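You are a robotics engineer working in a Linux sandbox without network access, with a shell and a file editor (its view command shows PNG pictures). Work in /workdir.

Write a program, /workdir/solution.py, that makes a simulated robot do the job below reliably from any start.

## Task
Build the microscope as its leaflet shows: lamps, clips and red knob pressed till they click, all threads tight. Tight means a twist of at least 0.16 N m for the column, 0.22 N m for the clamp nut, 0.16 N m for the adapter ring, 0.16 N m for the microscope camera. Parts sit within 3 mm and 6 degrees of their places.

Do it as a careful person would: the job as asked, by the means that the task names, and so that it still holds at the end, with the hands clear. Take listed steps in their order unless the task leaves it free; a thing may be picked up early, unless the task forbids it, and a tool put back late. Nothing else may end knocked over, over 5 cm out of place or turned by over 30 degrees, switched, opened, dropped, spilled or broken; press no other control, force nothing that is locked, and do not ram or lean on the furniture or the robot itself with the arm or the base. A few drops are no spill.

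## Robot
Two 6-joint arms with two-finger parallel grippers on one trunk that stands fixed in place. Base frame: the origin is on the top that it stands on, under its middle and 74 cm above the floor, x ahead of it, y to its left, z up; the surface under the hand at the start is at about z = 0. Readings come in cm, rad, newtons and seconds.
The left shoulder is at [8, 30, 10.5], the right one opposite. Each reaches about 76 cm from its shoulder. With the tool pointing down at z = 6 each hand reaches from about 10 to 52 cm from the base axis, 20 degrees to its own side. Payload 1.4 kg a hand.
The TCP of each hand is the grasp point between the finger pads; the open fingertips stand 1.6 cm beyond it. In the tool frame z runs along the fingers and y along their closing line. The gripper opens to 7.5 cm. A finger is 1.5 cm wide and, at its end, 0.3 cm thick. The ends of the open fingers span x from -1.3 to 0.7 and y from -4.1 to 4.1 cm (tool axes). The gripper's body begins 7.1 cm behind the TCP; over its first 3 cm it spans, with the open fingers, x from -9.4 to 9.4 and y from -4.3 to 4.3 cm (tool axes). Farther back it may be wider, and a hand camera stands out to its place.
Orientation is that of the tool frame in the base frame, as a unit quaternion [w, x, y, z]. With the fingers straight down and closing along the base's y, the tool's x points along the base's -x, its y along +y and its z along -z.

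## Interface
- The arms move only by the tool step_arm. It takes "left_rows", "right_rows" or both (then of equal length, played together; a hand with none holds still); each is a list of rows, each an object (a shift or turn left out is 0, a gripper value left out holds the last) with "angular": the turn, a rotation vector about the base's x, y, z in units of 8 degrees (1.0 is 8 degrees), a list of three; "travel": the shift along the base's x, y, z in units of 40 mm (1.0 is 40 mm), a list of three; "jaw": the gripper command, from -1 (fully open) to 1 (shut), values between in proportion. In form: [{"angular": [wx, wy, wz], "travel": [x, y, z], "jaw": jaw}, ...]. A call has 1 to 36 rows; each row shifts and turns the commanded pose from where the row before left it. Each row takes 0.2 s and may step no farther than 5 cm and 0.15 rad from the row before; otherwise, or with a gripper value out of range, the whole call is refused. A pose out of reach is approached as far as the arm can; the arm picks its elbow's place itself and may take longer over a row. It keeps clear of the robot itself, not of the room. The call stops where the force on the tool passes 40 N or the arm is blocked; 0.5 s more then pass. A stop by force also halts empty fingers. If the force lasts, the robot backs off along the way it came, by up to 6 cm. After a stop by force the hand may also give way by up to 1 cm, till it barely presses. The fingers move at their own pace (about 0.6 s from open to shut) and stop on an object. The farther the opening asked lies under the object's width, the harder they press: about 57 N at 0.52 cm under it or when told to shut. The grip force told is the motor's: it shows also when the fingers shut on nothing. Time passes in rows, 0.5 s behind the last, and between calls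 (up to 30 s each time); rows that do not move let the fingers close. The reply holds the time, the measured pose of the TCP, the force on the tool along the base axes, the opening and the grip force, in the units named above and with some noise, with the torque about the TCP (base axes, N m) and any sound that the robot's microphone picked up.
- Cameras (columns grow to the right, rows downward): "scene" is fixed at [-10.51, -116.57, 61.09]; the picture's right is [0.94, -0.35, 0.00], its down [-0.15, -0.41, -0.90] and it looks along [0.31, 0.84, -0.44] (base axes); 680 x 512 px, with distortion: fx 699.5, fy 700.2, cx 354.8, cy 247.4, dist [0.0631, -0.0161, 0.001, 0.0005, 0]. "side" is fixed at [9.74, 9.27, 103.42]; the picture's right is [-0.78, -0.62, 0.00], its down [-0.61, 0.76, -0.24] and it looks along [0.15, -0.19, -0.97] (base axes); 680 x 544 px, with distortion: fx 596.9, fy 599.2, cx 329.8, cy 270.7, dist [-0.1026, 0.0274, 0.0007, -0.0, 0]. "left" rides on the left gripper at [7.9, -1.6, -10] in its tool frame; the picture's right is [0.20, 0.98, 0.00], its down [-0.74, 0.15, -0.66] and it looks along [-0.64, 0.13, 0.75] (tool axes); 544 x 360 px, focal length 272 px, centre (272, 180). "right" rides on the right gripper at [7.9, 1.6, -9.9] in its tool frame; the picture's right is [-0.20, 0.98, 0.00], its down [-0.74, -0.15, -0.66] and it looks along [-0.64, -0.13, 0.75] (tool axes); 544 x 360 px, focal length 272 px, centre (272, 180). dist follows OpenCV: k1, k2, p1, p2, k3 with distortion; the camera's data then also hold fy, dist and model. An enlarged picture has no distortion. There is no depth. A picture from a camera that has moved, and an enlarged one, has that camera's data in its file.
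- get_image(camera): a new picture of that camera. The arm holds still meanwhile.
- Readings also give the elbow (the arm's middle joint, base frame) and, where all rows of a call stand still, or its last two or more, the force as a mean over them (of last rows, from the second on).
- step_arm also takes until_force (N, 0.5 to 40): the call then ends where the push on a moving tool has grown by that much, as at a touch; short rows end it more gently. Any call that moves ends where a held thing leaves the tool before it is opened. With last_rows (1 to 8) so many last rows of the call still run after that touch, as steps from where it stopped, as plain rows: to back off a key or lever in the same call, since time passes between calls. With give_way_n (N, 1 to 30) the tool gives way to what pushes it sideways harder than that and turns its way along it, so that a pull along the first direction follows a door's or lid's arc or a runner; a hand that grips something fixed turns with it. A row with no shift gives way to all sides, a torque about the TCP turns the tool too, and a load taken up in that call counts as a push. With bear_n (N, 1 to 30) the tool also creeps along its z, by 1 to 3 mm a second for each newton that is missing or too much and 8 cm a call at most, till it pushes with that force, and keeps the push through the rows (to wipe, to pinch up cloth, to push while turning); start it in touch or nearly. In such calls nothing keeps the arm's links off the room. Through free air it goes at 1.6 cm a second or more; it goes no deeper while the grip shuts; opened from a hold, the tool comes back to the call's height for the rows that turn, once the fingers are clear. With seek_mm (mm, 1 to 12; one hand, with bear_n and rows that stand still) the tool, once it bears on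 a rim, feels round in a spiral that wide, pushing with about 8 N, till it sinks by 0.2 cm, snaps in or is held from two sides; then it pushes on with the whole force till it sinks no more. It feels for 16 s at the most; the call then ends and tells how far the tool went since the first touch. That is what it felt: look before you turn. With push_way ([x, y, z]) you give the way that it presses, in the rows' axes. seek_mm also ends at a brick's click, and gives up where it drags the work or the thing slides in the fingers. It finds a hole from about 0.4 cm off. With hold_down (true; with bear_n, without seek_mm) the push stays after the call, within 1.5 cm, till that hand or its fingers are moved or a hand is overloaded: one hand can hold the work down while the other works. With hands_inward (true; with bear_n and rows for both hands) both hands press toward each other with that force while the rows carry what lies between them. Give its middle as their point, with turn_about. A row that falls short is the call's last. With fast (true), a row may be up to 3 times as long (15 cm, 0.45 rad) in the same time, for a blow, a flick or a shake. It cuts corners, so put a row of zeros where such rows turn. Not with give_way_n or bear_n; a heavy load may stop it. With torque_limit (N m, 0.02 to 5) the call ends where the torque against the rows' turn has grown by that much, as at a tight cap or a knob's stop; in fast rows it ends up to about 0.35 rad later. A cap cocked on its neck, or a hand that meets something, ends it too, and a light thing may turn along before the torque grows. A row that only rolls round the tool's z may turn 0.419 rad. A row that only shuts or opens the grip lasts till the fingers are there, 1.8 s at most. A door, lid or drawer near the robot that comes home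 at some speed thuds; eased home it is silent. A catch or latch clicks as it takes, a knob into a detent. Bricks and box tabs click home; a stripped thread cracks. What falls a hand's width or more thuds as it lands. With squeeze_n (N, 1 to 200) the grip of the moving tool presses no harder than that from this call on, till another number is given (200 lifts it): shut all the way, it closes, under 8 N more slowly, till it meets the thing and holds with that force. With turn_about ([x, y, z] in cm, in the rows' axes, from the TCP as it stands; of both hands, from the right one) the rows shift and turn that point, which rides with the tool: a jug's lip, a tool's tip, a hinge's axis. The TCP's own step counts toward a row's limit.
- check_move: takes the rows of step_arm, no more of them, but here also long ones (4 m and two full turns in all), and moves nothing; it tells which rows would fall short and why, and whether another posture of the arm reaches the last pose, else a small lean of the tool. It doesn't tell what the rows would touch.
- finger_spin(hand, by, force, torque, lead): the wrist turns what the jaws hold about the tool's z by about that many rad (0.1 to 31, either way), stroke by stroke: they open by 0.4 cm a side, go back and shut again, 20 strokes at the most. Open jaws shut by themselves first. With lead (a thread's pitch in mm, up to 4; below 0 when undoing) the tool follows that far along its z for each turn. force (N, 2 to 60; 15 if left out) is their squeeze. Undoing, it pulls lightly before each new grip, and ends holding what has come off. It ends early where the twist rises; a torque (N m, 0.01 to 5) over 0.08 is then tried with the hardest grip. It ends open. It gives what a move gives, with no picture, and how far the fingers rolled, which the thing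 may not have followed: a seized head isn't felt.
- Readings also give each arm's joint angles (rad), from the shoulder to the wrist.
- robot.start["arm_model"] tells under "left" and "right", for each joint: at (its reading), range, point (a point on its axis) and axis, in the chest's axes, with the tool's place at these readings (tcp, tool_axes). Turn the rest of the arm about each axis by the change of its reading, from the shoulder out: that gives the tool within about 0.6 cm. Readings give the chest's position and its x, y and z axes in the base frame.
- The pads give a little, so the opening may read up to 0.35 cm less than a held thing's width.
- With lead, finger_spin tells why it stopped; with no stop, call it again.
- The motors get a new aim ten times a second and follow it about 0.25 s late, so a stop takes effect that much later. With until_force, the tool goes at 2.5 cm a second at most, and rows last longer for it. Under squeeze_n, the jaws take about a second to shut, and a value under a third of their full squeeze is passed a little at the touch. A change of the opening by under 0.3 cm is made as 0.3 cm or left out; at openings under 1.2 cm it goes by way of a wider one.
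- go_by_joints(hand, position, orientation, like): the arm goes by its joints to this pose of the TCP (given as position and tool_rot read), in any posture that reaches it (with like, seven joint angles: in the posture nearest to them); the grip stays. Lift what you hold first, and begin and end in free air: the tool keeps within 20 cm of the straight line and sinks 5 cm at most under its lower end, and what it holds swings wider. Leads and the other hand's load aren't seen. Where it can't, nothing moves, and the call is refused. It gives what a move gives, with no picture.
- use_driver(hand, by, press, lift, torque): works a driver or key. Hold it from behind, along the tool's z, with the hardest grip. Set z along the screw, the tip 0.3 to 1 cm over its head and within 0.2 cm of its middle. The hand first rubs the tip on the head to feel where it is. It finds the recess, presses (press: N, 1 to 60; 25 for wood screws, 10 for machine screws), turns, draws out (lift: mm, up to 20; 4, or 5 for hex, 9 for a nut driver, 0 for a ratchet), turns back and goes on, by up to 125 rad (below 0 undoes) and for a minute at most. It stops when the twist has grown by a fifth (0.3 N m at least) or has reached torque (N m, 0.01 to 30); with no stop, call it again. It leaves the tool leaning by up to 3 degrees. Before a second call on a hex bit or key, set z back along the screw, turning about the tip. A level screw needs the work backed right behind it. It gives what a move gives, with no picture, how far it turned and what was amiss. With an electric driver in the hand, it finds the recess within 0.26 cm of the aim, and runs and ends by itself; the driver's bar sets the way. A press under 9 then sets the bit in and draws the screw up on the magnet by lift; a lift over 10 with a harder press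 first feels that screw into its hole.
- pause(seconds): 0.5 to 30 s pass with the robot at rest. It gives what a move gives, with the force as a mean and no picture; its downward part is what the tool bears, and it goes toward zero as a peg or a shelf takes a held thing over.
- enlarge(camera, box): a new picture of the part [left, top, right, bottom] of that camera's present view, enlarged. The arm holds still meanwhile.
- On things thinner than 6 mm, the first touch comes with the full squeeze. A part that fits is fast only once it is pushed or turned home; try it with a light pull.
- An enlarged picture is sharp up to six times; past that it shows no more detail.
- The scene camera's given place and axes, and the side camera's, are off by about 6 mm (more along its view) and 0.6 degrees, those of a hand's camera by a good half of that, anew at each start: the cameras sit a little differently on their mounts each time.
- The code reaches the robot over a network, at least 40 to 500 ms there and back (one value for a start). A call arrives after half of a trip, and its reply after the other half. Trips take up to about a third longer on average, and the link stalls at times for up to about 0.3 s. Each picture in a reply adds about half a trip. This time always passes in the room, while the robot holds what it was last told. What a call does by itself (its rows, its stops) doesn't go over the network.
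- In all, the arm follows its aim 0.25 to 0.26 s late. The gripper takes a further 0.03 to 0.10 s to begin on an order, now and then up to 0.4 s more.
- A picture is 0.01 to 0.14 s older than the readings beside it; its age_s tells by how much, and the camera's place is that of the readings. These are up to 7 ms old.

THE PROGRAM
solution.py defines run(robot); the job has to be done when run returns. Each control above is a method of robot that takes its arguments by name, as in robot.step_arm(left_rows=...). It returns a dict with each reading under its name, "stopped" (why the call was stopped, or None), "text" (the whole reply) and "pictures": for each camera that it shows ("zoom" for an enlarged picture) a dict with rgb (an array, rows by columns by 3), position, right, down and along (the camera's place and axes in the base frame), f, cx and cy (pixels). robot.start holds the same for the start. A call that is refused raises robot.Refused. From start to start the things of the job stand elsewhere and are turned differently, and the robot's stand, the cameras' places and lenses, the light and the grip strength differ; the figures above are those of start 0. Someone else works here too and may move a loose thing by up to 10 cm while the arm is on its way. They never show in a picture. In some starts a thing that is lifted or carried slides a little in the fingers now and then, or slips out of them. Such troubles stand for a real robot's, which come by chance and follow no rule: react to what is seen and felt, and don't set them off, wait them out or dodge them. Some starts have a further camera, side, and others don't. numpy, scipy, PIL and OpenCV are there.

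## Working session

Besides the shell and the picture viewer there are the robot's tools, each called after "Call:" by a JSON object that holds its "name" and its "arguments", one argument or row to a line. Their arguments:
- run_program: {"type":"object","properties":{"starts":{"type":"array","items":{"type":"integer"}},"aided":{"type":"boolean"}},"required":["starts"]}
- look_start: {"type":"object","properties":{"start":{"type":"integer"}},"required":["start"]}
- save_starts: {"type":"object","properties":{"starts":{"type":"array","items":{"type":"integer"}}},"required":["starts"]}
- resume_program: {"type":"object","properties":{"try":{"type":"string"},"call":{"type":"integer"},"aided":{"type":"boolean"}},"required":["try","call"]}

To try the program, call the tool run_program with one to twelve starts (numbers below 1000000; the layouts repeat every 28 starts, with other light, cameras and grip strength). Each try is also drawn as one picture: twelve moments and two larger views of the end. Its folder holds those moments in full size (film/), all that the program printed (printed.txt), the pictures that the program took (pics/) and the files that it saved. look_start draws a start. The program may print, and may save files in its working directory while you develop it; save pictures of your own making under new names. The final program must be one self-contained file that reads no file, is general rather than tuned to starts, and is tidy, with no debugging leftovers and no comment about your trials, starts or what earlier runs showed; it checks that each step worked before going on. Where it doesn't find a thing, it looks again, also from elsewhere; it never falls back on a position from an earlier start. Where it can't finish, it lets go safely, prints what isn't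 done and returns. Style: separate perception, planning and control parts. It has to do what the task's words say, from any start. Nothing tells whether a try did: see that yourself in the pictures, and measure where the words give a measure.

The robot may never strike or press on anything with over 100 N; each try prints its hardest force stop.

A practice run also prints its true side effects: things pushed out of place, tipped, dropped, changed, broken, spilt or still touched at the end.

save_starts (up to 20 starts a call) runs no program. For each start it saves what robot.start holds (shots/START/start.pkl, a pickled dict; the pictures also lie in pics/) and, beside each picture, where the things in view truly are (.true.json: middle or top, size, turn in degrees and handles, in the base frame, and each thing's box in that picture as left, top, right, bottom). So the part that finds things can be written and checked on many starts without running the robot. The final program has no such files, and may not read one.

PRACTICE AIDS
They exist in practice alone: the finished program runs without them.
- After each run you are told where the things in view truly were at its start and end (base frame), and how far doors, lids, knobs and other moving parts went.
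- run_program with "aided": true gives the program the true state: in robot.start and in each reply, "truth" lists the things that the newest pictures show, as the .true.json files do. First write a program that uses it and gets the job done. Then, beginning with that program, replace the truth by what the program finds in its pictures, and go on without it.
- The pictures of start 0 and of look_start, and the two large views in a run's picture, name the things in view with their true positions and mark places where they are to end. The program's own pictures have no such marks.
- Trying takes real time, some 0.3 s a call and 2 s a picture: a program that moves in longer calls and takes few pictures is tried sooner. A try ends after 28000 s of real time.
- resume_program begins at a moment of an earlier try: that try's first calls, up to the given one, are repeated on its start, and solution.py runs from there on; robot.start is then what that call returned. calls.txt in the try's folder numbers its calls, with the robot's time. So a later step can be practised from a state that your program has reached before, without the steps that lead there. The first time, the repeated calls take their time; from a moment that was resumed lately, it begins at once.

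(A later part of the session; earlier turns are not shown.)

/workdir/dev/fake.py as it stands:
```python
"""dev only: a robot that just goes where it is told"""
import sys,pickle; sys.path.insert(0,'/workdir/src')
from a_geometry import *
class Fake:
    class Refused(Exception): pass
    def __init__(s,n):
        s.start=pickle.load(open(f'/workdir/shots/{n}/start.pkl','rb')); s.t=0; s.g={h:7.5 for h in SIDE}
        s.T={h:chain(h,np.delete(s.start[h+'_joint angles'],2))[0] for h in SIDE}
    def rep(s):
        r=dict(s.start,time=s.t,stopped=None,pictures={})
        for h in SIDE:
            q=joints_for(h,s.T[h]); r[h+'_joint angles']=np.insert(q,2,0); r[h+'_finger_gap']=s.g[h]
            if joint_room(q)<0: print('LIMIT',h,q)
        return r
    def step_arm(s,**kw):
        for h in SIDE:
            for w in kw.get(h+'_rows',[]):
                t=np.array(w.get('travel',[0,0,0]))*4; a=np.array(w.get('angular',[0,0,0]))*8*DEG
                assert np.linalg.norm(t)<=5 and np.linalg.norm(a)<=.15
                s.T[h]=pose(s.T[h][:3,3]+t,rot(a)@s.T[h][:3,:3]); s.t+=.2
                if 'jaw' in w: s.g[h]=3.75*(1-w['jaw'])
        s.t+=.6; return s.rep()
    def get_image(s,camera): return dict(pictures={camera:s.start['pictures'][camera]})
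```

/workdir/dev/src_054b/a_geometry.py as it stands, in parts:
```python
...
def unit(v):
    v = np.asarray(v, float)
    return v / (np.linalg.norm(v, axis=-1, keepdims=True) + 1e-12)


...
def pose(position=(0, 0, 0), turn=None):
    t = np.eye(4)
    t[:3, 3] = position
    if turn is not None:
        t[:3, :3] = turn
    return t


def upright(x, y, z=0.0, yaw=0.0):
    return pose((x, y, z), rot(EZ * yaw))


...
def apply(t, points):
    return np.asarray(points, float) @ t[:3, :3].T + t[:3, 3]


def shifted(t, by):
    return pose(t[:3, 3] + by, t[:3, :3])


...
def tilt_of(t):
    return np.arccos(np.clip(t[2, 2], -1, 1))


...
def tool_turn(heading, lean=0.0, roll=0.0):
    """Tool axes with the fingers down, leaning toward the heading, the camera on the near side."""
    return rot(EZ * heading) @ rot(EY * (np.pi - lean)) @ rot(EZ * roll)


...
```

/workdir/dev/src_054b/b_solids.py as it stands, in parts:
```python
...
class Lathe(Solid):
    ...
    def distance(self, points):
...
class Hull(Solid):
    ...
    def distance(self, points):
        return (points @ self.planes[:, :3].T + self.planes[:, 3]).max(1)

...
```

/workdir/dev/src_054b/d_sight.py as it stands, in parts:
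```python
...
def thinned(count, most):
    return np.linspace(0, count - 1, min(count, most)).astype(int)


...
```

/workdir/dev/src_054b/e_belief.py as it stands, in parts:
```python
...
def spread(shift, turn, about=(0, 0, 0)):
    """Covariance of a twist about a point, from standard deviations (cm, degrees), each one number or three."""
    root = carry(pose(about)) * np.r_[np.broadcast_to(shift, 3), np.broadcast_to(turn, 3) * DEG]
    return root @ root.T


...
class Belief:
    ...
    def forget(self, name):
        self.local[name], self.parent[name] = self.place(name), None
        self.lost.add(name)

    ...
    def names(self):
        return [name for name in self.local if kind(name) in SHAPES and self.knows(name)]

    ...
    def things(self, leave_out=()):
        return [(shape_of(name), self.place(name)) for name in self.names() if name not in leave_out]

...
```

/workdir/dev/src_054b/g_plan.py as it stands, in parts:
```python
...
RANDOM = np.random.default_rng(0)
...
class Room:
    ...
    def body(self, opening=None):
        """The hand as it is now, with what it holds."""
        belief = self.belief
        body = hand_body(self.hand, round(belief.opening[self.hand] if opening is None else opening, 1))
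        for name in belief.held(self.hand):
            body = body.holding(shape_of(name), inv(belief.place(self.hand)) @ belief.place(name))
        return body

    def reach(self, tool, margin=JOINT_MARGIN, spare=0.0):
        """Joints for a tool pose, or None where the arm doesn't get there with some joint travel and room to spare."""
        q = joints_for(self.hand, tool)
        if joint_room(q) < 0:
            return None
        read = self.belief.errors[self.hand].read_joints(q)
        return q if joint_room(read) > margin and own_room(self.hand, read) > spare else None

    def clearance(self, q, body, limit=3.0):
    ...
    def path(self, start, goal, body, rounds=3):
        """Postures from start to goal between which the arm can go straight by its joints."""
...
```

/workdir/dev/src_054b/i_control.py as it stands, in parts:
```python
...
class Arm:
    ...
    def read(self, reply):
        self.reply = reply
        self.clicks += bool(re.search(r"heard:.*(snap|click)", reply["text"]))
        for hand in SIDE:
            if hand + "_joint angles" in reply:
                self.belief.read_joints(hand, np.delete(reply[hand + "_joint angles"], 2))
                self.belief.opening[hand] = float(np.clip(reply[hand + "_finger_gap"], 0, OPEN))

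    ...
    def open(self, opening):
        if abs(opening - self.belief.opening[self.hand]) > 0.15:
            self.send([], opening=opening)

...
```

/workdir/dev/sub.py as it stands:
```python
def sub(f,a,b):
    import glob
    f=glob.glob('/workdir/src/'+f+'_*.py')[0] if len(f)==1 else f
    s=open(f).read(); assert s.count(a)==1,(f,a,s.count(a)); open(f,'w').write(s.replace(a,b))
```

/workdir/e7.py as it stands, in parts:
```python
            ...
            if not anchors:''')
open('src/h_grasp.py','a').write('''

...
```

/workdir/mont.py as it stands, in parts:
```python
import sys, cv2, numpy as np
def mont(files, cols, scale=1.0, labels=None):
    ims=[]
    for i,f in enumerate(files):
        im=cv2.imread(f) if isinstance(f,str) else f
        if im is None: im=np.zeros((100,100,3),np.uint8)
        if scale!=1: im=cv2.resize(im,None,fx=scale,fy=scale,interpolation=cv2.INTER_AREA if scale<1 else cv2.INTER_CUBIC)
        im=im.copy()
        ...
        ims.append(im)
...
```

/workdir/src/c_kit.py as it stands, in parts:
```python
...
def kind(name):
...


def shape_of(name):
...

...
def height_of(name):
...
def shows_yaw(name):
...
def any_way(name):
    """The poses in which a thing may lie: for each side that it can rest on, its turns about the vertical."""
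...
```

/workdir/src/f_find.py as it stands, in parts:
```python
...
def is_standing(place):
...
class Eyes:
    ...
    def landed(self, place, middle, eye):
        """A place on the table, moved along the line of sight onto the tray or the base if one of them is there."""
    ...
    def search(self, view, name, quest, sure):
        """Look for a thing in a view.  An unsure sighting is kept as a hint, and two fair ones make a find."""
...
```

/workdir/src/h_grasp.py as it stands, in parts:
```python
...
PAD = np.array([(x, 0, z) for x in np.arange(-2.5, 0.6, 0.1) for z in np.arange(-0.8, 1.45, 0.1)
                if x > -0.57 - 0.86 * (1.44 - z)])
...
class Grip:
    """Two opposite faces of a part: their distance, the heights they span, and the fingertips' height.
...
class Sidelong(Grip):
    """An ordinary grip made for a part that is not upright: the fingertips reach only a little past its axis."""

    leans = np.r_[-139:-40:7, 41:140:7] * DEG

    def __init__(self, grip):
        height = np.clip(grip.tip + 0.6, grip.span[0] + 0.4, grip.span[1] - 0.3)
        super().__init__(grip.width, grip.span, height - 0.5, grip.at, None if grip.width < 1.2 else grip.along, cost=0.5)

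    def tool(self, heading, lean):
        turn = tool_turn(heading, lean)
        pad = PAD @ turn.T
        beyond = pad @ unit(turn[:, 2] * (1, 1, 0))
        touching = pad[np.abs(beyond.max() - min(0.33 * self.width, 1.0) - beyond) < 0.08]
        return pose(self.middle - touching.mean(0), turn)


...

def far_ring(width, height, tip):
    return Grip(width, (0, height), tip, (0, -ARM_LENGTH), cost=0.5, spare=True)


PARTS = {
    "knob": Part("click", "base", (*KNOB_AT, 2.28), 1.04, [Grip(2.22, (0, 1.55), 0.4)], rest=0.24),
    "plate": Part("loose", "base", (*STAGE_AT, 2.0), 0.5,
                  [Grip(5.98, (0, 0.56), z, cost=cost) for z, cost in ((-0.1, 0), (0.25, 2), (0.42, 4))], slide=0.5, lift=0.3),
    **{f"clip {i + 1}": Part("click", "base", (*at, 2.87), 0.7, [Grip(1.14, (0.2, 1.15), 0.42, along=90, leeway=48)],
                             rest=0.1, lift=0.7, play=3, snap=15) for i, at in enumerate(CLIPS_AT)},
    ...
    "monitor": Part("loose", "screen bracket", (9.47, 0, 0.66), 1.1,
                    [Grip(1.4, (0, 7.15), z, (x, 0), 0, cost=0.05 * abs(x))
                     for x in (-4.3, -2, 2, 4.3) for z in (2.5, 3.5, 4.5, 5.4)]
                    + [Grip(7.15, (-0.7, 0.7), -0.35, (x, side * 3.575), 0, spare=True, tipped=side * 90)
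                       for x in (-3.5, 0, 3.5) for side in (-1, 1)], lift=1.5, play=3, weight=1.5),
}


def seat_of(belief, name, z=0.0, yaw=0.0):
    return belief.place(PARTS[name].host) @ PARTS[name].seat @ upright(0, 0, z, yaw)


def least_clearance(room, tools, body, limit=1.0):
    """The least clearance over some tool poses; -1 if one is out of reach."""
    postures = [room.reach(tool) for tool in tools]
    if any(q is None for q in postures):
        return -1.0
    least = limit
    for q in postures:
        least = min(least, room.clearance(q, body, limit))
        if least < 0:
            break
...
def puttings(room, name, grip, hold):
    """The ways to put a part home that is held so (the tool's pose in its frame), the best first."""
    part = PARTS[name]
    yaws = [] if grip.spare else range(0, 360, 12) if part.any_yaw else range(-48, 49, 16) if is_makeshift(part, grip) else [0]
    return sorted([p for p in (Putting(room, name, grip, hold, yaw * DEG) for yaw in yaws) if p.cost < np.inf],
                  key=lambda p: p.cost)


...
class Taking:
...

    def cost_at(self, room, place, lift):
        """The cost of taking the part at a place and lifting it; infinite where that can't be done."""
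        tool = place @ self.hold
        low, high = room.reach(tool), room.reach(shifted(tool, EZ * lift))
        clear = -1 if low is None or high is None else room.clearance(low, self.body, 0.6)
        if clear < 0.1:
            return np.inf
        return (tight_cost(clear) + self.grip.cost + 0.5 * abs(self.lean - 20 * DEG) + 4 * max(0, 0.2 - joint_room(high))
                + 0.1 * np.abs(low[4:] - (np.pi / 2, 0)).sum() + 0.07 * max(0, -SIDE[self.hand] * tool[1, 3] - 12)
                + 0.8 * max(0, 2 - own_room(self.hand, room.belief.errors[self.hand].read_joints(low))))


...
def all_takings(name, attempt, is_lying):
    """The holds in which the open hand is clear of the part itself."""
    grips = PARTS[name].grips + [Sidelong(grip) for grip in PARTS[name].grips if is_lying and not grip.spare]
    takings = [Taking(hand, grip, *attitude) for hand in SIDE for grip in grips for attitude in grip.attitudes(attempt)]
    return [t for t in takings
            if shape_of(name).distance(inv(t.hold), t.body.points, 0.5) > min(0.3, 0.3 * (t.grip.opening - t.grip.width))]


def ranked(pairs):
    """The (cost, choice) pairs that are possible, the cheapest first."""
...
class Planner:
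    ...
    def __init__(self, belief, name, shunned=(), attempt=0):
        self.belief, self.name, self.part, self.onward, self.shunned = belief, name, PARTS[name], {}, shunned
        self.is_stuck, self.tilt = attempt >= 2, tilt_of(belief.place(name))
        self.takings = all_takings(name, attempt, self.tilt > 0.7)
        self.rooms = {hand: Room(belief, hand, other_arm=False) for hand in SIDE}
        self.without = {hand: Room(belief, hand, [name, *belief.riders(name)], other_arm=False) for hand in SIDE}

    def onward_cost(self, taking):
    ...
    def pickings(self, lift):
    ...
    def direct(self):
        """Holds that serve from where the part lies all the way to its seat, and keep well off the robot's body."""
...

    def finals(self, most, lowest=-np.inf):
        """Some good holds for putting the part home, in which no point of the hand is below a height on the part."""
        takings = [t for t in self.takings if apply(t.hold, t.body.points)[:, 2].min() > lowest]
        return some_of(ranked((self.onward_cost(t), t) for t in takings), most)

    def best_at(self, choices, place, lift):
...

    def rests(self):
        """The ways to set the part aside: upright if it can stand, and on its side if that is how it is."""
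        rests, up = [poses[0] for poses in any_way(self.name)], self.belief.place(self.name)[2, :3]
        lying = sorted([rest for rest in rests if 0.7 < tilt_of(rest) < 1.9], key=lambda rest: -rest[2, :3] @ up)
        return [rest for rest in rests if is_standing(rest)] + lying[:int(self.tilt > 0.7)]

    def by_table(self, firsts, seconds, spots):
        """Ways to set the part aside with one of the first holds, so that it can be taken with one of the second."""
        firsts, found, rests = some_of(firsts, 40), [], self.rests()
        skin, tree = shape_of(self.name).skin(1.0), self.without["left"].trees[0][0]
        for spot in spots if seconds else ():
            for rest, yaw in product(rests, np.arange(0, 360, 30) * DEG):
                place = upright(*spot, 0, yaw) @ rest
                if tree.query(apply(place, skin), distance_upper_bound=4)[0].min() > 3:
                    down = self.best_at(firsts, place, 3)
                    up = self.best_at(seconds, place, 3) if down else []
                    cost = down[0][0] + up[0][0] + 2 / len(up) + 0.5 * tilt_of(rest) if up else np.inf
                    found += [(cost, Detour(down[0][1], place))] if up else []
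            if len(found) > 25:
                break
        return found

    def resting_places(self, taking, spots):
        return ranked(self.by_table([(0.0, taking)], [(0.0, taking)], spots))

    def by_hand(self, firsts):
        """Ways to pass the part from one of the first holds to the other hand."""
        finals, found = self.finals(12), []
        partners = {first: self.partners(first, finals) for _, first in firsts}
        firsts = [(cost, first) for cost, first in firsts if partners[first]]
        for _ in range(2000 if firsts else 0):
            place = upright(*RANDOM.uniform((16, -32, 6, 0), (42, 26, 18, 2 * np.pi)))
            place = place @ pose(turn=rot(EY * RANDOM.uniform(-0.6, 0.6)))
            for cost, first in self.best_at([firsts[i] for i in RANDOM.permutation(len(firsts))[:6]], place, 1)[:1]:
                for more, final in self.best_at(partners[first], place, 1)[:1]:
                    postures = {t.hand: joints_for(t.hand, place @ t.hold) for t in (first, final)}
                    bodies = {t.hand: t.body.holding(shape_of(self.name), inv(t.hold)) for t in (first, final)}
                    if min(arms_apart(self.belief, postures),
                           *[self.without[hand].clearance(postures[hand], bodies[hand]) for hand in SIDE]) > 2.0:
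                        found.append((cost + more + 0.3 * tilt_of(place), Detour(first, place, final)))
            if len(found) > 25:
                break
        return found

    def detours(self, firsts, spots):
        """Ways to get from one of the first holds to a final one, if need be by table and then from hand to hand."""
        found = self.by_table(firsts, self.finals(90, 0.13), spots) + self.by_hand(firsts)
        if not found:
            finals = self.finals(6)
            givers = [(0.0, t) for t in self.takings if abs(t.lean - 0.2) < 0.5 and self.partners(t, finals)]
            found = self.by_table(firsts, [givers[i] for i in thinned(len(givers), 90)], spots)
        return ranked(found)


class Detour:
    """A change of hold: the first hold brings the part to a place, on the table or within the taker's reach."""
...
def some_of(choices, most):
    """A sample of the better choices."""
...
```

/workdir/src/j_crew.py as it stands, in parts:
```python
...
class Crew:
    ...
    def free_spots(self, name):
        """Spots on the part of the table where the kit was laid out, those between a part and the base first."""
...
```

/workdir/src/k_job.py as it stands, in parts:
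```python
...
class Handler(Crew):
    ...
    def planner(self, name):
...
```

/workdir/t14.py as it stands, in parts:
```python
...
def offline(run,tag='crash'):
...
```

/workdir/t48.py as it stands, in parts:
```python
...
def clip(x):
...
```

```bash
cd /workdir && cat dev/sub.py && cat > e9.py <<'EOF'
import sys; sys.path.insert(0,'dev')
from sub import sub
sub('h','''    """An ordinary grip made for a part that is not upright: the fingertips reach only a little past its axis."""

    leans = np.r_[-139:-40:7, 41:140:7] * DEG

    def __init__(self, grip):
        height = np.clip(grip.tip + 0.6, grip.span[0] + 0.4, grip.span[1] - 0.3)
        super().__init__(grip.width, grip.span, height - 0.5, grip.at, None if grip.width < 1.2 else grip.along, cost=0.5)

    def tool(self, heading, lean):
        turn = tool_turn(heading, lean)
        pad = PAD @ turn.T
        beyond = pad @ unit(turn[:, 2] * (1, 1, 0))
        touching = pad[np.abs(beyond.max() - min(0.33 * self.width, 1.0) - beyond) < 0.08]
        return pose(self.middle - touching.mean(0), turn)
''','''    """A grip at some height on a part that has toppled: the fingertips reach only a little past its axis."""

    leans = np.r_[-139:-40:7, 41:140:7] * DEG

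    def __init__(self, width, height, cost=0.5, **options):
        super().__init__(width, None, height - 0.5, cost=cost, **options)

    def tool(self, heading, lean):
        turn = tool_turn(heading, lean)
        pad = PAD @ turn.T
        beyond = pad @ unit(turn[:, 2] * (1, 1, 0))
        touching = pad[np.abs(beyond.max() - np.clip(0.33 * self.width, 0.35, 1.0) - beyond) < 0.08]
        return self.frame @ pose((*self.at, self.tip + 0.5) - touching.mean(0), turn)
''')
sub('h','''def far_ring(width, height, tip):
    return Grip(width, (0, height), tip, (0, -ARM_LENGTH), cost=0.5, spare=True)
''','''def far_ring(width, height, tip):
    return Grip(width, (0, height), tip, (0, -ARM_LENGTH), cost=0.5, spare=True)
''')
sub('h','''                    [Grip(1.4, (0, 7.15), z, (x, 0), 0, cost=0.05 * abs(x))
                     for x in (-4.3, -2, 2, 4.3) for z in (2.5, 3.5, 4.5, 5.4)]
                    + [Grip(7.15, (-0.7, 0.7), -0.35, (x, side * 3.575), 0, spare=True, tipped=side * 90)
                       for x in (-3.5, 0, 3.5) for side in (-1, 1)], lift=1.5, play=3, weight=1.5),
}
''','''                    [Grip(1.4, (0, 7.15), z, (x, 0), 0, cost=0.05 * abs(x))
                     for x in (-4.3, -2, 2, 4.3) for z in (2.5, 3.5, 4.5, 5.4)], lift=1.5, play=3, weight=1.5),
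}

# Further grips, for parts that have toppled.
TOPPLED = {
    "knob": [Sidelong(2.22, 1.0)],
    "clip": [Sidelong(1.14, 0.85), Sidelong(1.14, 1.1, 0.8)],
    "lamp": [Sidelong(1.5, 1.5), Sidelong(0.52, 3.5, 1.0), Sidelong(1.48, -0.7, 1.0, at=(0, 5.1), tipped=120)],
    "column": [Sidelong(2.0, z, 0.05 * z) for z in (6.5, 9, 12)],
    "collar": [Sidelong(3.56, 0.7)],
    "spacer": [Sidelong(3.0, z) for z in (2.0, 3.3)],
    "ring light": [Sidelong(5.6, 1.5)],
    "nut": [Sidelong(3.6, 1.5)],
    "lens": [Sidelong(3.42, 7.6), Sidelong(3.8, 3.8, spare=True)],
    "adapter": [Sidelong(3.6, 0.9)],
    "camera": [Sidelong(4.8, 2.5, along=a) for a in (0, 90)],
    "monitor": [Grip(7.15, (-0.7, 0.7), -0.35, (x, side * 3.575), 0, spare=True, tipped=side * 90)
                for x in (-3.5, 0, 3.5) for side in (-1, 1)]}
''')
sub('h','''    grips = PARTS[name].grips + [Sidelong(grip) for grip in PARTS[name].grips if is_lying and not grip.spare]
''','''    grips = PARTS[name].grips + TOPPLED.get(kind(name), []) * is_lying
''')
sub('h','''range(-48, 49, 16) if is_makeshift''','''range(-96, 97, 16) if is_makeshift''')
sub('h','''    def cost_at(self, room, place, lift):
        """The cost''','''    def is_above_table(self, place):
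        return apply(place @ self.hold, self.body.points)[:, 2].min() > 0.13

    def cost_at(self, room, place, lift):
        """The cost''')
sub('h','''    def finals(self, most, lowest=-np.inf):
        """Some good holds for putting the part home, in which no point of the hand is below a height on the part."""
        takings = [t for t in self.takings if apply(t.hold, t.body.points)[:, 2].min() > lowest]
        return some_of(ranked((self.onward_cost(t), t) for t in takings), most)
''','''    def finals(self, most, rest=None):
        """Some good holds for putting the part home, in which it can be taken from a pose of rest."""
        return some_of(ranked((self.onward_cost(t), t) for t in self.takings if rest is None or t.is_above_table(rest)), most)
''')
old=open('src/h_grasp.py').read()
a=old.index('    def rests(self):'); b=old.index('    def by_hand(self')
new='''    def rests(self):
        """The ways to set the part aside: upright if it can stand; a toppled one also on its side, and on the base,
        beside which the hand can go lower."""
        rests, up = [poses[0] for poses in any_way(self.name)], self.belief.place(self.name)[2, :3]
        standing = [rest for rest in rests if is_standing(rest)]
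        lying = sorted([rest for rest in rests if 0.7 < tilt_of(rest) < 1.9], key=lambda rest: -rest[2, :3] @ up)[:1]
        raised = [shifted(rest, EZ * FLOORS["base"][2]) for rest in standing + lying * shows_yaw(self.name)]
        return standing + (lying + raised) * self.is_lying

    def free_places(self, rest, spots):
        """For spot after spot on the table, or on the base if a pose of rest is that high, the turns that have room there."""
        skin, points, base = shape_of(self.name).skin(0.6), self.without["left"].trees[0][0].data, self.belief.place("base")
        level = apply(rest, skin)[:, 2].min()
        is_raised, tree = level > 1, cKDTree(points[points[:, 2] > level + 0.1], balanced_tree=False)
        feet = skin[apply(rest, skin)[:, 2] < level + 0.2]
        for spot in RANDOM.permutation(apply(base, np.mgrid[-6:7:2, -9:10:2, 0:1].reshape(3, -1).T))[:, :2] if is_raised else spots:
            places = [upright(*spot, 0, yaw) @ rest for yaw in np.arange(0, 360, 30) * DEG]
            yield [place for place in places
                   if tree.query(apply(place, skin), distance_upper_bound=4)[0].min() > (1.0 if is_raised else 3.0)
                   and (not is_raised or (np.abs(apply(inv(base) @ place, feet)[:, :2]) + 1 < FLOORS["base"][:2]).all())]

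    def by_table(self, firsts, seconds, spots):
        """Ways to set the part aside with one of the first holds, so that it can be taken with one of the second.

        seconds gives those for a pose of rest."""
        found = []
        for rest in self.rests():
            downs = some_of([(cost, t) for cost, t in firsts if t.is_above_table(rest)], 40)
            ups = seconds(rest) if downs and not found else []
            for places in self.free_places(rest, spots) if ups else ():
                for place in places:
                    down = self.best_at(downs, place, 3)
                    up = self.best_at(ups, place, 3) if down else []
                    found += [(down[0][0] + up[0][0] + 2 / len(up), Detour(down[0][1], place))] if up else []
                if len(found) > 25:
                    break
        return found

    def resting_places(self, taking, spots):
        return ranked(self.by_table([(0.0, taking)], lambda rest: [(0.0, taking)], spots))

'''
open('src/h_grasp.py','w').write(old[:a]+new+old[b:])
sub('h','''        self.is_stuck, self.tilt = attempt >= 2, tilt_of(belief.place(name))
        self.takings = all_takings(name, attempt, self.tilt > 0.7)
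''','''        self.is_stuck, self.is_lying = attempt >= 2, bool(tilt_of(belief.place(name)) > 0.7)
        self.takings = all_takings(name, attempt, self.is_lying)
''')
sub('h','''self.by_table(firsts, self.finals(90, 0.13), spots) + self''','''self.by_table(firsts, lambda rest: self.finals(90, rest), spots) + self''')
sub('h','''            found = self.by_table(firsts, [givers[i] for i in thinned(len(givers), 90)], spots)''','''            found = self.by_table(firsts, lambda rest: [givers[i] for i in thinned(len(givers), 90)], spots)''')
EOF
python e9.py && cat > t70.py <<'EOF'
"""offline: can a fallen part be taken and got home?  python t70.py PART [N] [sides]"""
from t14 import *
import sys
name=sys.argv[1]; N=int(sys.argv[2]) if len(sys.argv)>2 else 3; sides=[int(a) for a in sys.argv[3:]]
order=list(PARTS); prev=order[order.index(name)-1] if name!='knob' else 'knob'
rng=np.random.default_rng(1)
for k,rests in enumerate(any_way(name)):
    if sides and k not in sides or is_standing(rests[0]): continue
    res=[]
    for i in range(N):
        b,B=offline('054.%d'%(31,33,36,37,38)[i%5],prev)
        src=B.place(name)[:2,3]; dst=B.place('base')[:2,3]
        for _ in range(200):
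            xy=src+rng.uniform(0,.4)*(dst-src)+rng.normal(0,3,2); B.forget(name)
            p=upright(*xy,0,rng.uniform(0,6.28))@rests[0]; p=b.eyes.landed(p,shape_of(name).middle,np.r_[xy,100])
            sk=apply(p,shape_of(name).skin(0.5))
            if all(s.distance(pl,sk,1)>-0.05 for s,pl in B.things()) and 14<xy[0]<46: break
        B.put(name,p,spread(.05,.5)); t=time.time(); pl=b.planner(name)
        pk=pl.pickings(PARTS[name].lift+1.5); d=pl.direct()
        near=sorted((round(s.distance(pl_,sk,9),1),n) for n in B.names() if n!=name and height_of(n)>4.3 for s,pl_ in [(shape_of(n),B.place(n))])[0]
        if d: res.append('D%d(%.1f)w%.1f'%(len(d),d[0][0],d[0][1].grip.width))
        elif not pk: res.append('NOPICK%s'%(near,))
        else:
            w=pl.detours(pk,b.free_spots(name)); res.append(('hand' if w[0][1].taker else 'table%d,z%.0f'%(tilt_of(w[0][1].place)/DEG,w[0][1].place[2,3]))+'(%.1f)'%w[0][0] if w else 'NOWAY%d'%len(pk))
        res[-1]+=':%ds'%(time.time()-t)
    print(name,k,(-rests[0][2,:3]).round(2),' '.join(res),flush=True)
EOF
(python t70.py "lamp 2" 5 > o1.txt 2>&1 &) ; timeout 500 python t70.py "clip 1" 5 0 2 3 > o2.txt 2>&1; sleep 8; cat o1.txt o2.txt
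```

```text
def sub(f,a,b):
    import glob
    f=glob.glob('/workdir/src/'+f+'_*.py')[0] if len(f)==1 else f
    s=open(f).read(); assert s.count(a)==1,(f,a,s.count(a)); open(f,'w').write(s.replace(a,b))
lamp 2 0 [-0.01 -0.91 -0.42] D3(3.4)w0.5:8s D6(3.4)w1.5:3s table64,z1(7.0):15s D6(2.4)w0.5:2s D28(2.9)w0.5:2s
clip 1 0 [-0.   -0.14 -0.99] NOPICK(np.float64(1.2), 'lamp 2'):4s D8(1.1)w1.1:0s NOWAY1:2s NOPICK(np.float64(0.5), 'lamp 1'):0s D20(1.2)w1.1:0s
clip 1 2 [ 1.   -0.05 -0.  ] NOWAY1:10s NOPICK(np.float64(4.0), 'monitor'):0s NOPICK(np.float64(1.0), 'lamp 2'):1s NOPICK(np.float64(1.9), 'lamp 2'):1s NOPICK(np.float64(0.3), 'monitor'):1s
clip 1 3 [-1.   -0.05 -0.  ] NOPICK(np.float64(2.3), 'lamp 2'):0s NOPICK(np.float64(0.9), 'lamp 2'):1s NOPICK(np.float64(0.8), 'column'):0s NOPICK(np.float64(0.8), 'lamp 1'):1s NOPICK(np.float64(1.2), 'lamp 2'):1s
```

```bash
cd /workdir && cat o1.txt; head -30 t66.py t67.py t68.py; for r in 046 053 054; do grep -l "left the\|slipped\|no longer" runs/${r}_*/calls.txt 2>/dev/null; done
```

```text
lamp 2 0 [-0.01 -0.91 -0.42] D3(3.4)w0.5:8s D6(3.4)w1.5:3s table64,z1(7.0):15s D6(2.4)w0.5:2s D28(2.9)w0.5:2s
==> t66.py <==
from t14 import *
from rec import load
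b,B=offline('054.34','trouble836')
R={n:(name,kw,r) for n,name,kw,r in load('runs/054_start34')}
for n in (800,801,802,803,813,827,878,879,880,884):
    name,kw,r=R[n]
    for h in SIDE:
        if h+'_joint angles' in r: B.read_joints(h,np.delete(r[h+'_joint angles'],2))
    print(n,'q',np.round(B.errors['left'].q,2),B.place('left')[:3,3].round(1),B.place('right')[:3,3].round(1), 'arms',round(arms_apart(B,{'left':None,'right':None}),1))
    th=B.arm_things('left')
    for k,(s,p) in zip(['fing','palm','cam','l0','l1','l2','l3','l4'],th):
        pts=apply(p,s.skin(0.6)); d=sorted([(round(shape_of(nm).distance(B.place(nm),pts,9),1),nm) for nm in B.names() if nm!='lens'])[0]
        print('   ',k,d,'mast',round(MAST.distance(np.eye(4),pts,9),1),end='')
    print(); print('   ',r['text'][:300].replace('\n',' ') if 'reach' in r['text'] else '')

==> t67.py <==
from t14 import *
from rec import load
b,B=offline('054.34','lens')
T=[(shape_of(k),B.place(k)) for k in ('ring light','lamp bracket')]
rows=[]; last={}
for n,name,kw,r in load('runs/054_start34'):
    if name!='step_arm': continue
    h='left' if 'left_rows' in kw else 'right'
    q=np.delete(r[h+'_joint angles'],2); prev=last.get(h); last[h]=q
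    if not 515<n<1106: continue
    t=chain(h,prev)[0]; best=(99,)
    for i,rw in enumerate(kw[h+'_rows']):
        t=pose(t[:3,3]+4*np.array(rw.get('travel',[0,0,0.])),rot(8*DEG*np.array(rw.get('angular',[0,0,0.])))@t[:3,:3])
        qq=joints_for(h,t)
        if qq is None or len(kw[h+'_rows'])<5: continue
        th=B.arm_things(h,B.errors[h].true_joints(qq),float(np.clip(r[h+'_finger_gap'],0,7.5)))
        for k,(s,p) in zip(['fing','palm','cam','l0','l1','l2','l3','l4'],th):
            if k in('l0','l1'): continue
            best=min(best,(round(min(S.distance(P,apply(p,s.skin(1.3)),9) for S,P in T),1),k,i))
    rows.append((best,n,h,len(kw[h+'_rows'])))
for r in sorted(rows,key=lambda r:r[0])[:10]: print(r)

==> t68.py <==
from t14 import *
from rec import load
from mont import mont
b,B=offline('054.34','lens'); d='runs/054_start34'
pts=points_of('ring light',B.place('ring light')); ims=[];labs=[]
for n,name,kw,r in load(d):
    for h in SIDE:
        if h+'_joint angles' in r: B.read_joints(h,np.delete(r[h+'_joint angles'],2))
    if name=='get_image' and 525<n<1106:
        h=kw['camera']; loc=apply(inv(B.place(h+' eye')),pts); px=PICTURE/2+FOCAL*loc[:,:2]/loc[:,2:]
        ins=((px>0)&(px<PICTURE)).all(1)&(loc[:,2]>0)
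        s=share_seen(B.place(h+' eye')[:3,3],pts,B.things(['ring light','lens','lamp bracket'])+B.hand_things(h))
        if ins.mean()*s>0.25:
            im=cv2.imread(glob.glob(f'{d}/im/{n:04d}_*')[0]); c=px[ins].mean(0); x,y=np.clip(c-(75,50),0,PICTURE-(150,100)).astype(int)
            ims.append(cv2.resize(im[y:y+100,x:x+150],(544,360),interpolation=cv2.INTER_CUBIC)); labs.append(str(n))
print(labs); k=thinned(len(ims),12); cv2.imwrite('v/a.png',mont([ims[i] for i in k],4,.55,[labs[i] for i in k]))
```

```bash
cd /workdir && for r in 046 053 054; do for d in runs/${r}_start*; do s=${d##*start}; python - "$d" <<'EOF'
import sys,re
d=sys.argv[1]
t=open(d+'/printed.txt').read().splitlines()
for i,l in enumerate(t):
    if 'TROUBLE' in l and re.search('left|thud|slip|not where',l) and 'free path' not in l and 'reach' not in l:
        print(d[5:],l[:170])
EOF
done; done 2>&1 | head -70; cat o1.txt; ps aux | grep t70 | head -3
```

```text
lamp 2 0 [-0.01 -0.91 -0.42] D3(3.4)w0.5:8s D6(3.4)w1.5:3s table64,z1(7.0):15s D6(2.4)w0.5:2s D28(2.9)w0.5:2s
agent    14849  0.0  0.0   4320  2620 ?        S    17:10   0:00 grep t70
```

```bash
cd /workdir && cat dev/lg.py | head -40; for r in 046 053 054; do python dev/lg.py $r -g 'TROUBLE' 2>&1 | cut -c1-170 | grep -v "free path\|reach" | head -40; done
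```

```text
"""python dev/lg.py RUN[_startS] [from to] [-a|-q] [-g REGEX]: log with fits folded (only doubtful ones unless -a)"""
import sys,glob,re
V=sys.argv[1:]; G=None
if '-g' in V: i=V.index('-g'); G=V[i+1]; del V[i:i+2]
def rundir(r): return sorted(glob.glob('/workdir/runs/'+(r.replace('.','_start') if '.' in r else r+'*')))[-1]
d=rundir(V[0]); A=[a for a in V[1:] if a[0]!='-']
a,b=(int(A[0]),int(A[1])) if A else (0,1e9); buf=''
for l in open(d+'/log.txt'):
    w=l.split()
    if not w[0].isdigit() or not a<=int(w[0])<=b or G and not re.search(G,l): continue
    if w[1]=='fit':
        if '-a' in V or 'BAD' in l and '-q' not in V: buf+=' | '+w[0]+' '.join(w[2:]).replace('BAD','X')
    else:
        if buf: print('  ',buf[:500]); buf=''
        print(re.sub(r'(?<![\d.])(-?)0\.',r'\1.',' '.join(w))[:260])
if buf: print('  ',buf[:500])
779 TROUBLE the left hand was stopped: the arm would meet the robot's body
788 TROUBLE the right hand was stopped: the arm would meet the other arm
798 TROUBLE the right hand was stopped: the arm would meet the other arm
803 TROUBLE the right arm was stopped on its way: the arm would meet the robot's body
105 TROUBLE the adapter is not to be found
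466 TROUBLE the column doesn't get tight
525 TROUBLE the column doesn't get tight
591 TROUBLE the column doesn't get tight
657 TROUBLE the column doesn't get tight
```

```bash
cd /workdir && grep -H "TROUBLE" runs/04[6-9]_*/log.txt runs/05*/log.txt | grep -v "free path\|reach\|would meet\|tight" | sed 's/runs.//; s/.log.txt//' | cut -c1-150 | head -80
```

```text
046_start12:774 TROUBLE the left hand was stopped: the arm can't take that pose from this posture
046_start13:441 TROUBLE the right arm was stopped on its way: stopped in row 8 (right hand): the held thing left the tool; the commanded pose is now t
046_start14:206 TROUBLE the clip 1 is not where it should be
046_start14:317 TROUBLE no way to take the clip 1
046_start14:321 TROUBLE no way to take the clip 1
046_start14:325 TROUBLE no way to take the clip 1
046_start15:175 TROUBLE no way to take the lamp 1
046_start15:179 TROUBLE no way to take the lamp 1
046_start15:183 TROUBLE no way to take the lamp 1
046_start15:187 TROUBLE no way to take the lamp 1
046_start16:187 TROUBLE no way to take the lamp 1
046_start16:191 TROUBLE no way to take the lamp 1
046_start16:195 TROUBLE no way to take the lamp 1
046_start16:199 TROUBLE no way to take the lamp 1
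046_start17:368 TROUBLE the lamp bracket is not where it should be
046_start17:1168 TROUBLE the monitor is not where it should be
046_start18:367 TROUBLE the right arm was stopped on its way: stopped in row 5 (right hand): the held thing left the tool; the commanded pose is now t
046_start18:467 TROUBLE the right arm was stopped on its way: stopped in row 9 (right hand): the held thing left the tool; the commanded pose is now t
046_start18:1067 TROUBLE the focus arm is not where it should be
046_start20:538 TROUBLE the spacer is not where it should be
046_start20:594 TROUBLE the right hand was stopped: stopped in row 4 (right hand): the held thing left the tool; the commanded pose is now the measure
046_start21:556 TROUBLE the screen bracket is not where it should be
046_start21:561 TROUBLE the screen bracket is not where it should be
053_start23:440 TROUBLE the left arm was stopped on its way: stopped in row 5 (left hand): the held thing left the tool; the commanded pose is now the
053_start23:1087 TROUBLE no way to take the focus arm
053_start24:237 TROUBLE no way to take the lamp 2
053_start25:612 TROUBLE no way to turn the nut
053_start25:616 TROUBLE no way to turn the nut
053_start25:620 TROUBLE no way to turn the nut
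053_start25:624 TROUBLE no way to turn the nut
053_start28:430 TROUBLE the lamp bracket is not between the fingers as it should be
053_start28:437 TROUBLE the lamp bracket is not where it should be
053_start29:172 TROUBLE the clip 1 doesn't go in
053_start29:570 TROUBLE the screen bracket is not where it should be
053_start29:575 TROUBLE the screen bracket is not where it should be
053_start30:238 TROUBLE the clip 2 doesn't go in
053_start30:614 TROUBLE the screen bracket is not where it should be
053_start30:619 TROUBLE the screen bracket is not where it should be
053_start30:624 TROUBLE the screen bracket is not where it should be
053_start30:922 TROUBLE the right arm was stopped on its way: stopped in row 6 (right hand): the held thing left the tool; the commanded pose is now t
053_start43:708 TROUBLE the left hand was stopped: the arm can't take that pose from this posture
053_start43:1116 TROUBLE the monitor is not where it should be
053_start54:132 TROUBLE the plate doesn't go in
053_start54:184 TROUBLE the plate doesn't go in
053_start54:228 TROUBLE the plate doesn't go in
053_start54:1017 TROUBLE the adapter is not where it should be
054_start32:855 TROUBLE the right hand was stopped: joint 4 at its end (1 is at the shoulder)
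054_start32:859 TROUBLE the right arm was stopped on its way: joint 4 at its end (1 is at the shoulder)
054_start32:863 TROUBLE the right arm was stopped on its way: joint 4 at its end (1 is at the shoulder)
054_start32:867 TROUBLE the right arm was stopped on its way: joint 4 at its end (1 is at the shoulder)
054_start34:836 TROUBLE the lens doesn't go in
054_start35:489 TROUBLE the ring light is not where it should be
054_start35:1228 TROUBLE no hold in which the monitor can be put home
054_start38:476 TROUBLE the right arm was stopped on its way: stopped in row 5 (right hand): the held thing left the tool; the commanded pose is now t
054_start39:870 TROUBLE the right hand doesn't get to its hold
054_start39:879 TROUBLE the right hand doesn't get to its hold
054_start39:888 TROUBLE the right hand doesn't get to its hold
054_start52:146 TROUBLE the adapter is not to be found
054_start52:237 TROUBLE the adapter is not to be found
054_start52:329 TROUBLE the adapter is not to be found
054_start52:421 TROUBLE the adapter is not to be found
054_start53:285 TROUBLE the right hand was stopped: stopped in row 5 (right hand): the held thing left the tool; the commanded pose is now the measure
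054_start53:360 TROUBLE the lamp 2 is not to be found
054_start53:433 TROUBLE the lamp 2 is not to be found
054_start53:500 TROUBLE the lamp 2 is not to be found
054_start83:105 TROUBLE the adapter is not to be found
```

```bash
cd /workdir && for f in $(grep -l "held thing left" runs/0[3-5]*/log.txt); do echo $f; grep "TAKE\|held thing left\| found " $f | grep -B1 -A1 "held thing left" | cut -c1-110; done; cat o1.txt
```

```text
runs/045_start5/log.txt
590 TAKE screen bracket left 0.00 156.00 0.25 (0, 0)
602 TROUBLE the left arm was stopped on its way: stopped in row 5 (left hand): the held thing left the tool; t
611 found screen bracket [ 44.94  19.42  -0.01   0.     0.06 -96.14]
runs/046_start13/log.txt
429 TAKE lamp bracket right 35.00 132.00 0.25 (0, 0)
441 TROUBLE the right arm was stopped on its way: stopped in row 8 (right hand): the held thing left the tool;
451 found lamp bracket [  41.04    2.25   -0.     -0.01   -0.02 -120.84]
runs/046_start18/log.txt
356 TAKE lamp bracket right 35.00 132.00 0.25 (0, 0)
367 TROUBLE the right arm was stopped on its way: stopped in row 5 (right hand): the held thing left the tool;
377 found lamp bracket [ 35.24   8.46   0.     0.     0.07 -79.51]
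--
455 TAKE ring light right 21.00 12.00 0.95 (0, 0)
467 TROUBLE the right arm was stopped on its way: stopped in row 9 (right hand): the held thing left the tool;
477 found ring light [ 35.92 -24.92  -0.     0.     0.07  -0.  ]
runs/046_start20/log.txt
584 TAKE ring light right 21.00 24.00 0.95 (0, 0)
594 TROUBLE the right hand was stopped: stopped in row 4 (right hand): the held thing left the tool; the comma
601 found ring light [ 36.67 -19.22  -0.01  -0.01   0.04  -0.03]
runs/053_start23/log.txt
430 TAKE lamp bracket left 42.00 60.00 0.25 (0, 0)
440 TROUBLE the left arm was stopped on its way: stopped in row 5 (left hand): the held thing left the tool; t
461 found lamp bracket [ 36.24   5.98  -0.    -0.02   0.02 -92.79]
runs/053_start30/log.txt
911 TAKE adapter right 35.00 60.00 0.25 (0, 0)
922 TROUBLE the right arm was stopped on its way: stopped in row 6 (right hand): the held thing left the tool;
940 found adapter [25.88 20.5   0.   -0.02  0.03  0.  ]
runs/054_start38/log.txt
466 TAKE focus arm right 42.00 108.00 2.00 (0, 0)
476 TROUBLE the right arm was stopped on its way: stopped in row 5 (right hand): the held thing left the tool;
485 found focus arm [  36.2   -21.62   -0.01   -0.02   -0.02 -100.04]
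runs/054_start53/log.txt
278 TAKE lamp 2 right 35.00 96.00 0.95 (0, 0)
285 TROUBLE the right hand was stopped: stopped in row 5 (right hand): the held thing left the tool; the comma
lamp 2 0 [-0.01 -0.91 -0.42] D3(3.4)w0.5:8s D6(3.4)w1.5:3s table64,z1(7.0):15s D6(2.4)w0.5:2s D28(2.9)w0.5:2s
lamp 2 1 [ 0.57 -0.72 -0.4 ] D6(3.9)w0.5:2s D10(3.7)w0.5:2s D1(6.3)w0.5:2s table66,z1(7.0):19s D6(3.5)w1.5:3s
```

```bash
cd /workdir && python - <<'EOF'
import sys; sys.path.insert(0,'dev')
from sub import sub
sub('h','''    "clip": [Sidelong(1.14, 0.85), Sidelong(1.14, 1.1, 0.8)],''','''    "clip": [Sidelong(1.14, 0.85), Sidelong(1.14, 1.1, 0.8),
             *[Sidelong(0.1, z, 2.0, along=0, spare=True, tipped=90) for z in (2.2, 3.2)]],''')
EOF
timeout 500 python t70.py "clip 1" 6 2 3 ; cat o1.txt
```

```text
clip 1 2 [ 1.   -0.05 -0.  ] NOPICK(np.float64(0.9), 'column'):4s table90,z3(11.9):8s NOPICK(np.float64(0.9), 'lamp 2'):1s NOPICK(np.float64(0.6), 'lamp 1'):1s NOPICK(np.float64(2.3), 'monitor'):0s table90,z3(14.9):8s
clip 1 3 [-1.   -0.05 -0.  ] NOPICK(np.float64(1.5), 'lamp 1'):1s table90,z3(13.0):9s NOWAY3:8s NOPICK(np.float64(1.2), 'lamp 2'):1s NOPICK(np.float64(0.8), 'lamp 2'):1s NOPICK(np.float64(0.6), 'lamp 2'):1s
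lamp 2 0 [-0.01 -0.91 -0.42] D3(3.4)w0.5:8s D6(3.4)w1.5:3s table64,z1(7.0):15s D6(2.4)w0.5:2s D28(2.9)w0.5:2s
lamp 2 1 [ 0.57 -0.72 -0.4 ] D6(3.9)w0.5:2s D10(3.7)w0.5:2s D1(6.3)w0.5:2s table66,z1(7.0):19s D6(3.5)w1.5:3s
lamp 2 2 [-1. -0. -0.] NOPICK(np.float64(4.1), 'column'):1s NOPICK(np.float64(6.1), 'column'):2s NOPICK(9, 'column'):1s NOPICK(np.float64(1.6), 'column'):2s table89,z3(7.1):15s
```

```bash
cd /workdir && pkill -f t70.py; cat > t72.py <<'EOF'
"""offline: what blocks the picking of a fallen part?  python t72.py PART N side"""
from t14 import *
import sys, collections
name=sys.argv[1]; N=int(sys.argv[2]); k=int(sys.argv[3])
order=list(PARTS); prev=order[order.index(name)-1] if name!='knob' else 'knob'
rng=np.random.default_rng(2); rests=any_way(name)[k]
for i in range(N):
    b,B=offline('054.%d'%(31,33,36,37,38)[i%5],prev)
    src=B.place(name)[:2,3]; dst=B.place('base')[:2,3]
    for _ in range(200):
        xy=src+rng.uniform(0,.4)*(dst-src)+rng.normal(0,3,2); B.forget(name)
        p=upright(*xy,0,rng.uniform(0,6.28))@rests[0]; p=b.eyes.landed(p,shape_of(name).middle,np.r_[xy,100])
        sk=apply(p,shape_of(name).skin(0.5))
        if all(s.distance(pl,sk,1)>-0.05 for s,pl in B.things()) and 14<xy[0]<46: break
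    B.put(name,p,spread(.05,.5)); pl=b.planner(name); pk=pl.pickings(2.5)
    out=[]; why=collections.Counter()
    for t in pl.takings:
        if not t.is_above_table(p): continue
        room=pl.rooms[t.hand]; q=room.reach(p@t.hold)
        if q is None or room.reach(shifted(p@t.hold,2.5*EZ)) is None: why['reach']+=1; continue
        pts=apply(p@t.hold,t.body.points)
        d=min((shape_of(n).distance(B.place(n),pts,2),n) for n in B.names()); why[d[1]]+=1
        out.append((round(d[0],2),round(room.clearance(q,t.body,0.6),2),d[1],t.grip.width,round(t.lean/DEG)))
    print(i,p[:3,3].round(1),len(pk),dict(why),[tuple(float(x) if not isinstance(x,str) else x for x in o) for o in sorted(out)[::-1][:3]],flush=True)
EOF
python t72.py "lamp 2" 10 2
```

```text
0 [ 32.6 -27.    0.7] 7 {'reach': 23, 'column': 7, 'lamp 2': 4, 'focus arm': 4} [(0.72, 0.3, 'lamp 2', 1.5, 97.0), (0.69, 0.29, 'lamp 2', 1.5, 104.0), (0.67, 0.27, 'lamp 2', 1.5, 111.0)]
1 [ 37.1 -24.9   0.7] 0 {'reach': 29, 'column': 8, 'lamp 2': 1} [(0.33, -3.42, 'lamp 2', 1.48, -62.0), (-0.44, -0.36, 'column', 1.5, -97.0), (-0.45, -0.16, 'column', 1.5, -62.0)]
2 [ 40.6 -17.5   2.7] 27 {'reach': 678, 'base': 138, 'ring light': 41, 'focus arm': 13, 'column': 14} [(0.35, 0.34, 'base', 0.52, 111.0), (0.32, 0.32, 'base', 0.52, 118.0), (0.29, 0.28, 'base', 0.52, 104.0)]
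3 [ 28.6 -33.    1.3] 2 {'reach': 223, 'column': 32, 'tray': 29, 'monitor': 23} [(0.08, 0.11, 'tray', 1.5, 118.0), (0.06, 0.08, 'tray', 1.5, 132.0), (0.06, 0.04, 'tray', 1.5, 125.0)]
4 [ 30.2 -28.2   0.7] 0 {'reach': 29, 'column': 8, 'tray': 1} [(-0.29, -0.0, 'tray', 1.5, 118.0), (-0.34, -0.09, 'column', 1.48, -62.0), (-0.57, -0.9, 'column', 1.5, 97.0)]
5 [ 34.5 -26.7   0.7] 1 {'reach': 28, 'column': 9, 'monitor': 1} [(0.32, 0.06, 'column', 1.5, -62.0), (0.32, 0.04, 'column', 1.5, -90.0), (0.31, 0.06, 'column', 1.5, -76.0)]
6 [ 32.2 -24.7   0.7] 0 {'reach': 29, 'column': 7, 'focus arm': 2} [(-0.38, -0.18, 'column', 1.5, 104.0), (-0.45, -0.01, 'focus arm', 1.5, 111.0), (-0.59, -0.06, 'focus arm', 1.5, 118.0)]
7 [ 40.1 -26.5   0.7] 1 {'reach': 30, 'column': 7, 'lamp 2': 1} [(0.33, 0.27, 'lamp 2', 1.48, -62.0), (-0.63, -0.19, 'column', 1.5, 111.0), (-0.64, -0.19, 'column', 1.5, 118.0)]
8 [ 29.2 -27.8   0.7] 4 {'reach': 29, 'column': 5, 'tray': 3, 'lamp 2': 1} [(0.33, 0.27, 'lamp 2', 1.48, -62.0), (-0.28, -0.14, 'tray', 1.5, 104.0), (-0.3, 0.12, 'tray', 1.5, 118.0)]
9 [ 36.3 -23.1   0.7] 1 {'reach': 19, 'column': 9, 'ring light': 9, 'lamp 2': 1} [(0.33, 0.27, 'lamp 2', 1.48, -62.0), (-0.19, 0.06, 'ring light', 1.5, -62.0), (-0.22, 0.04, 'ring light', 1.5, -69.0)]
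```

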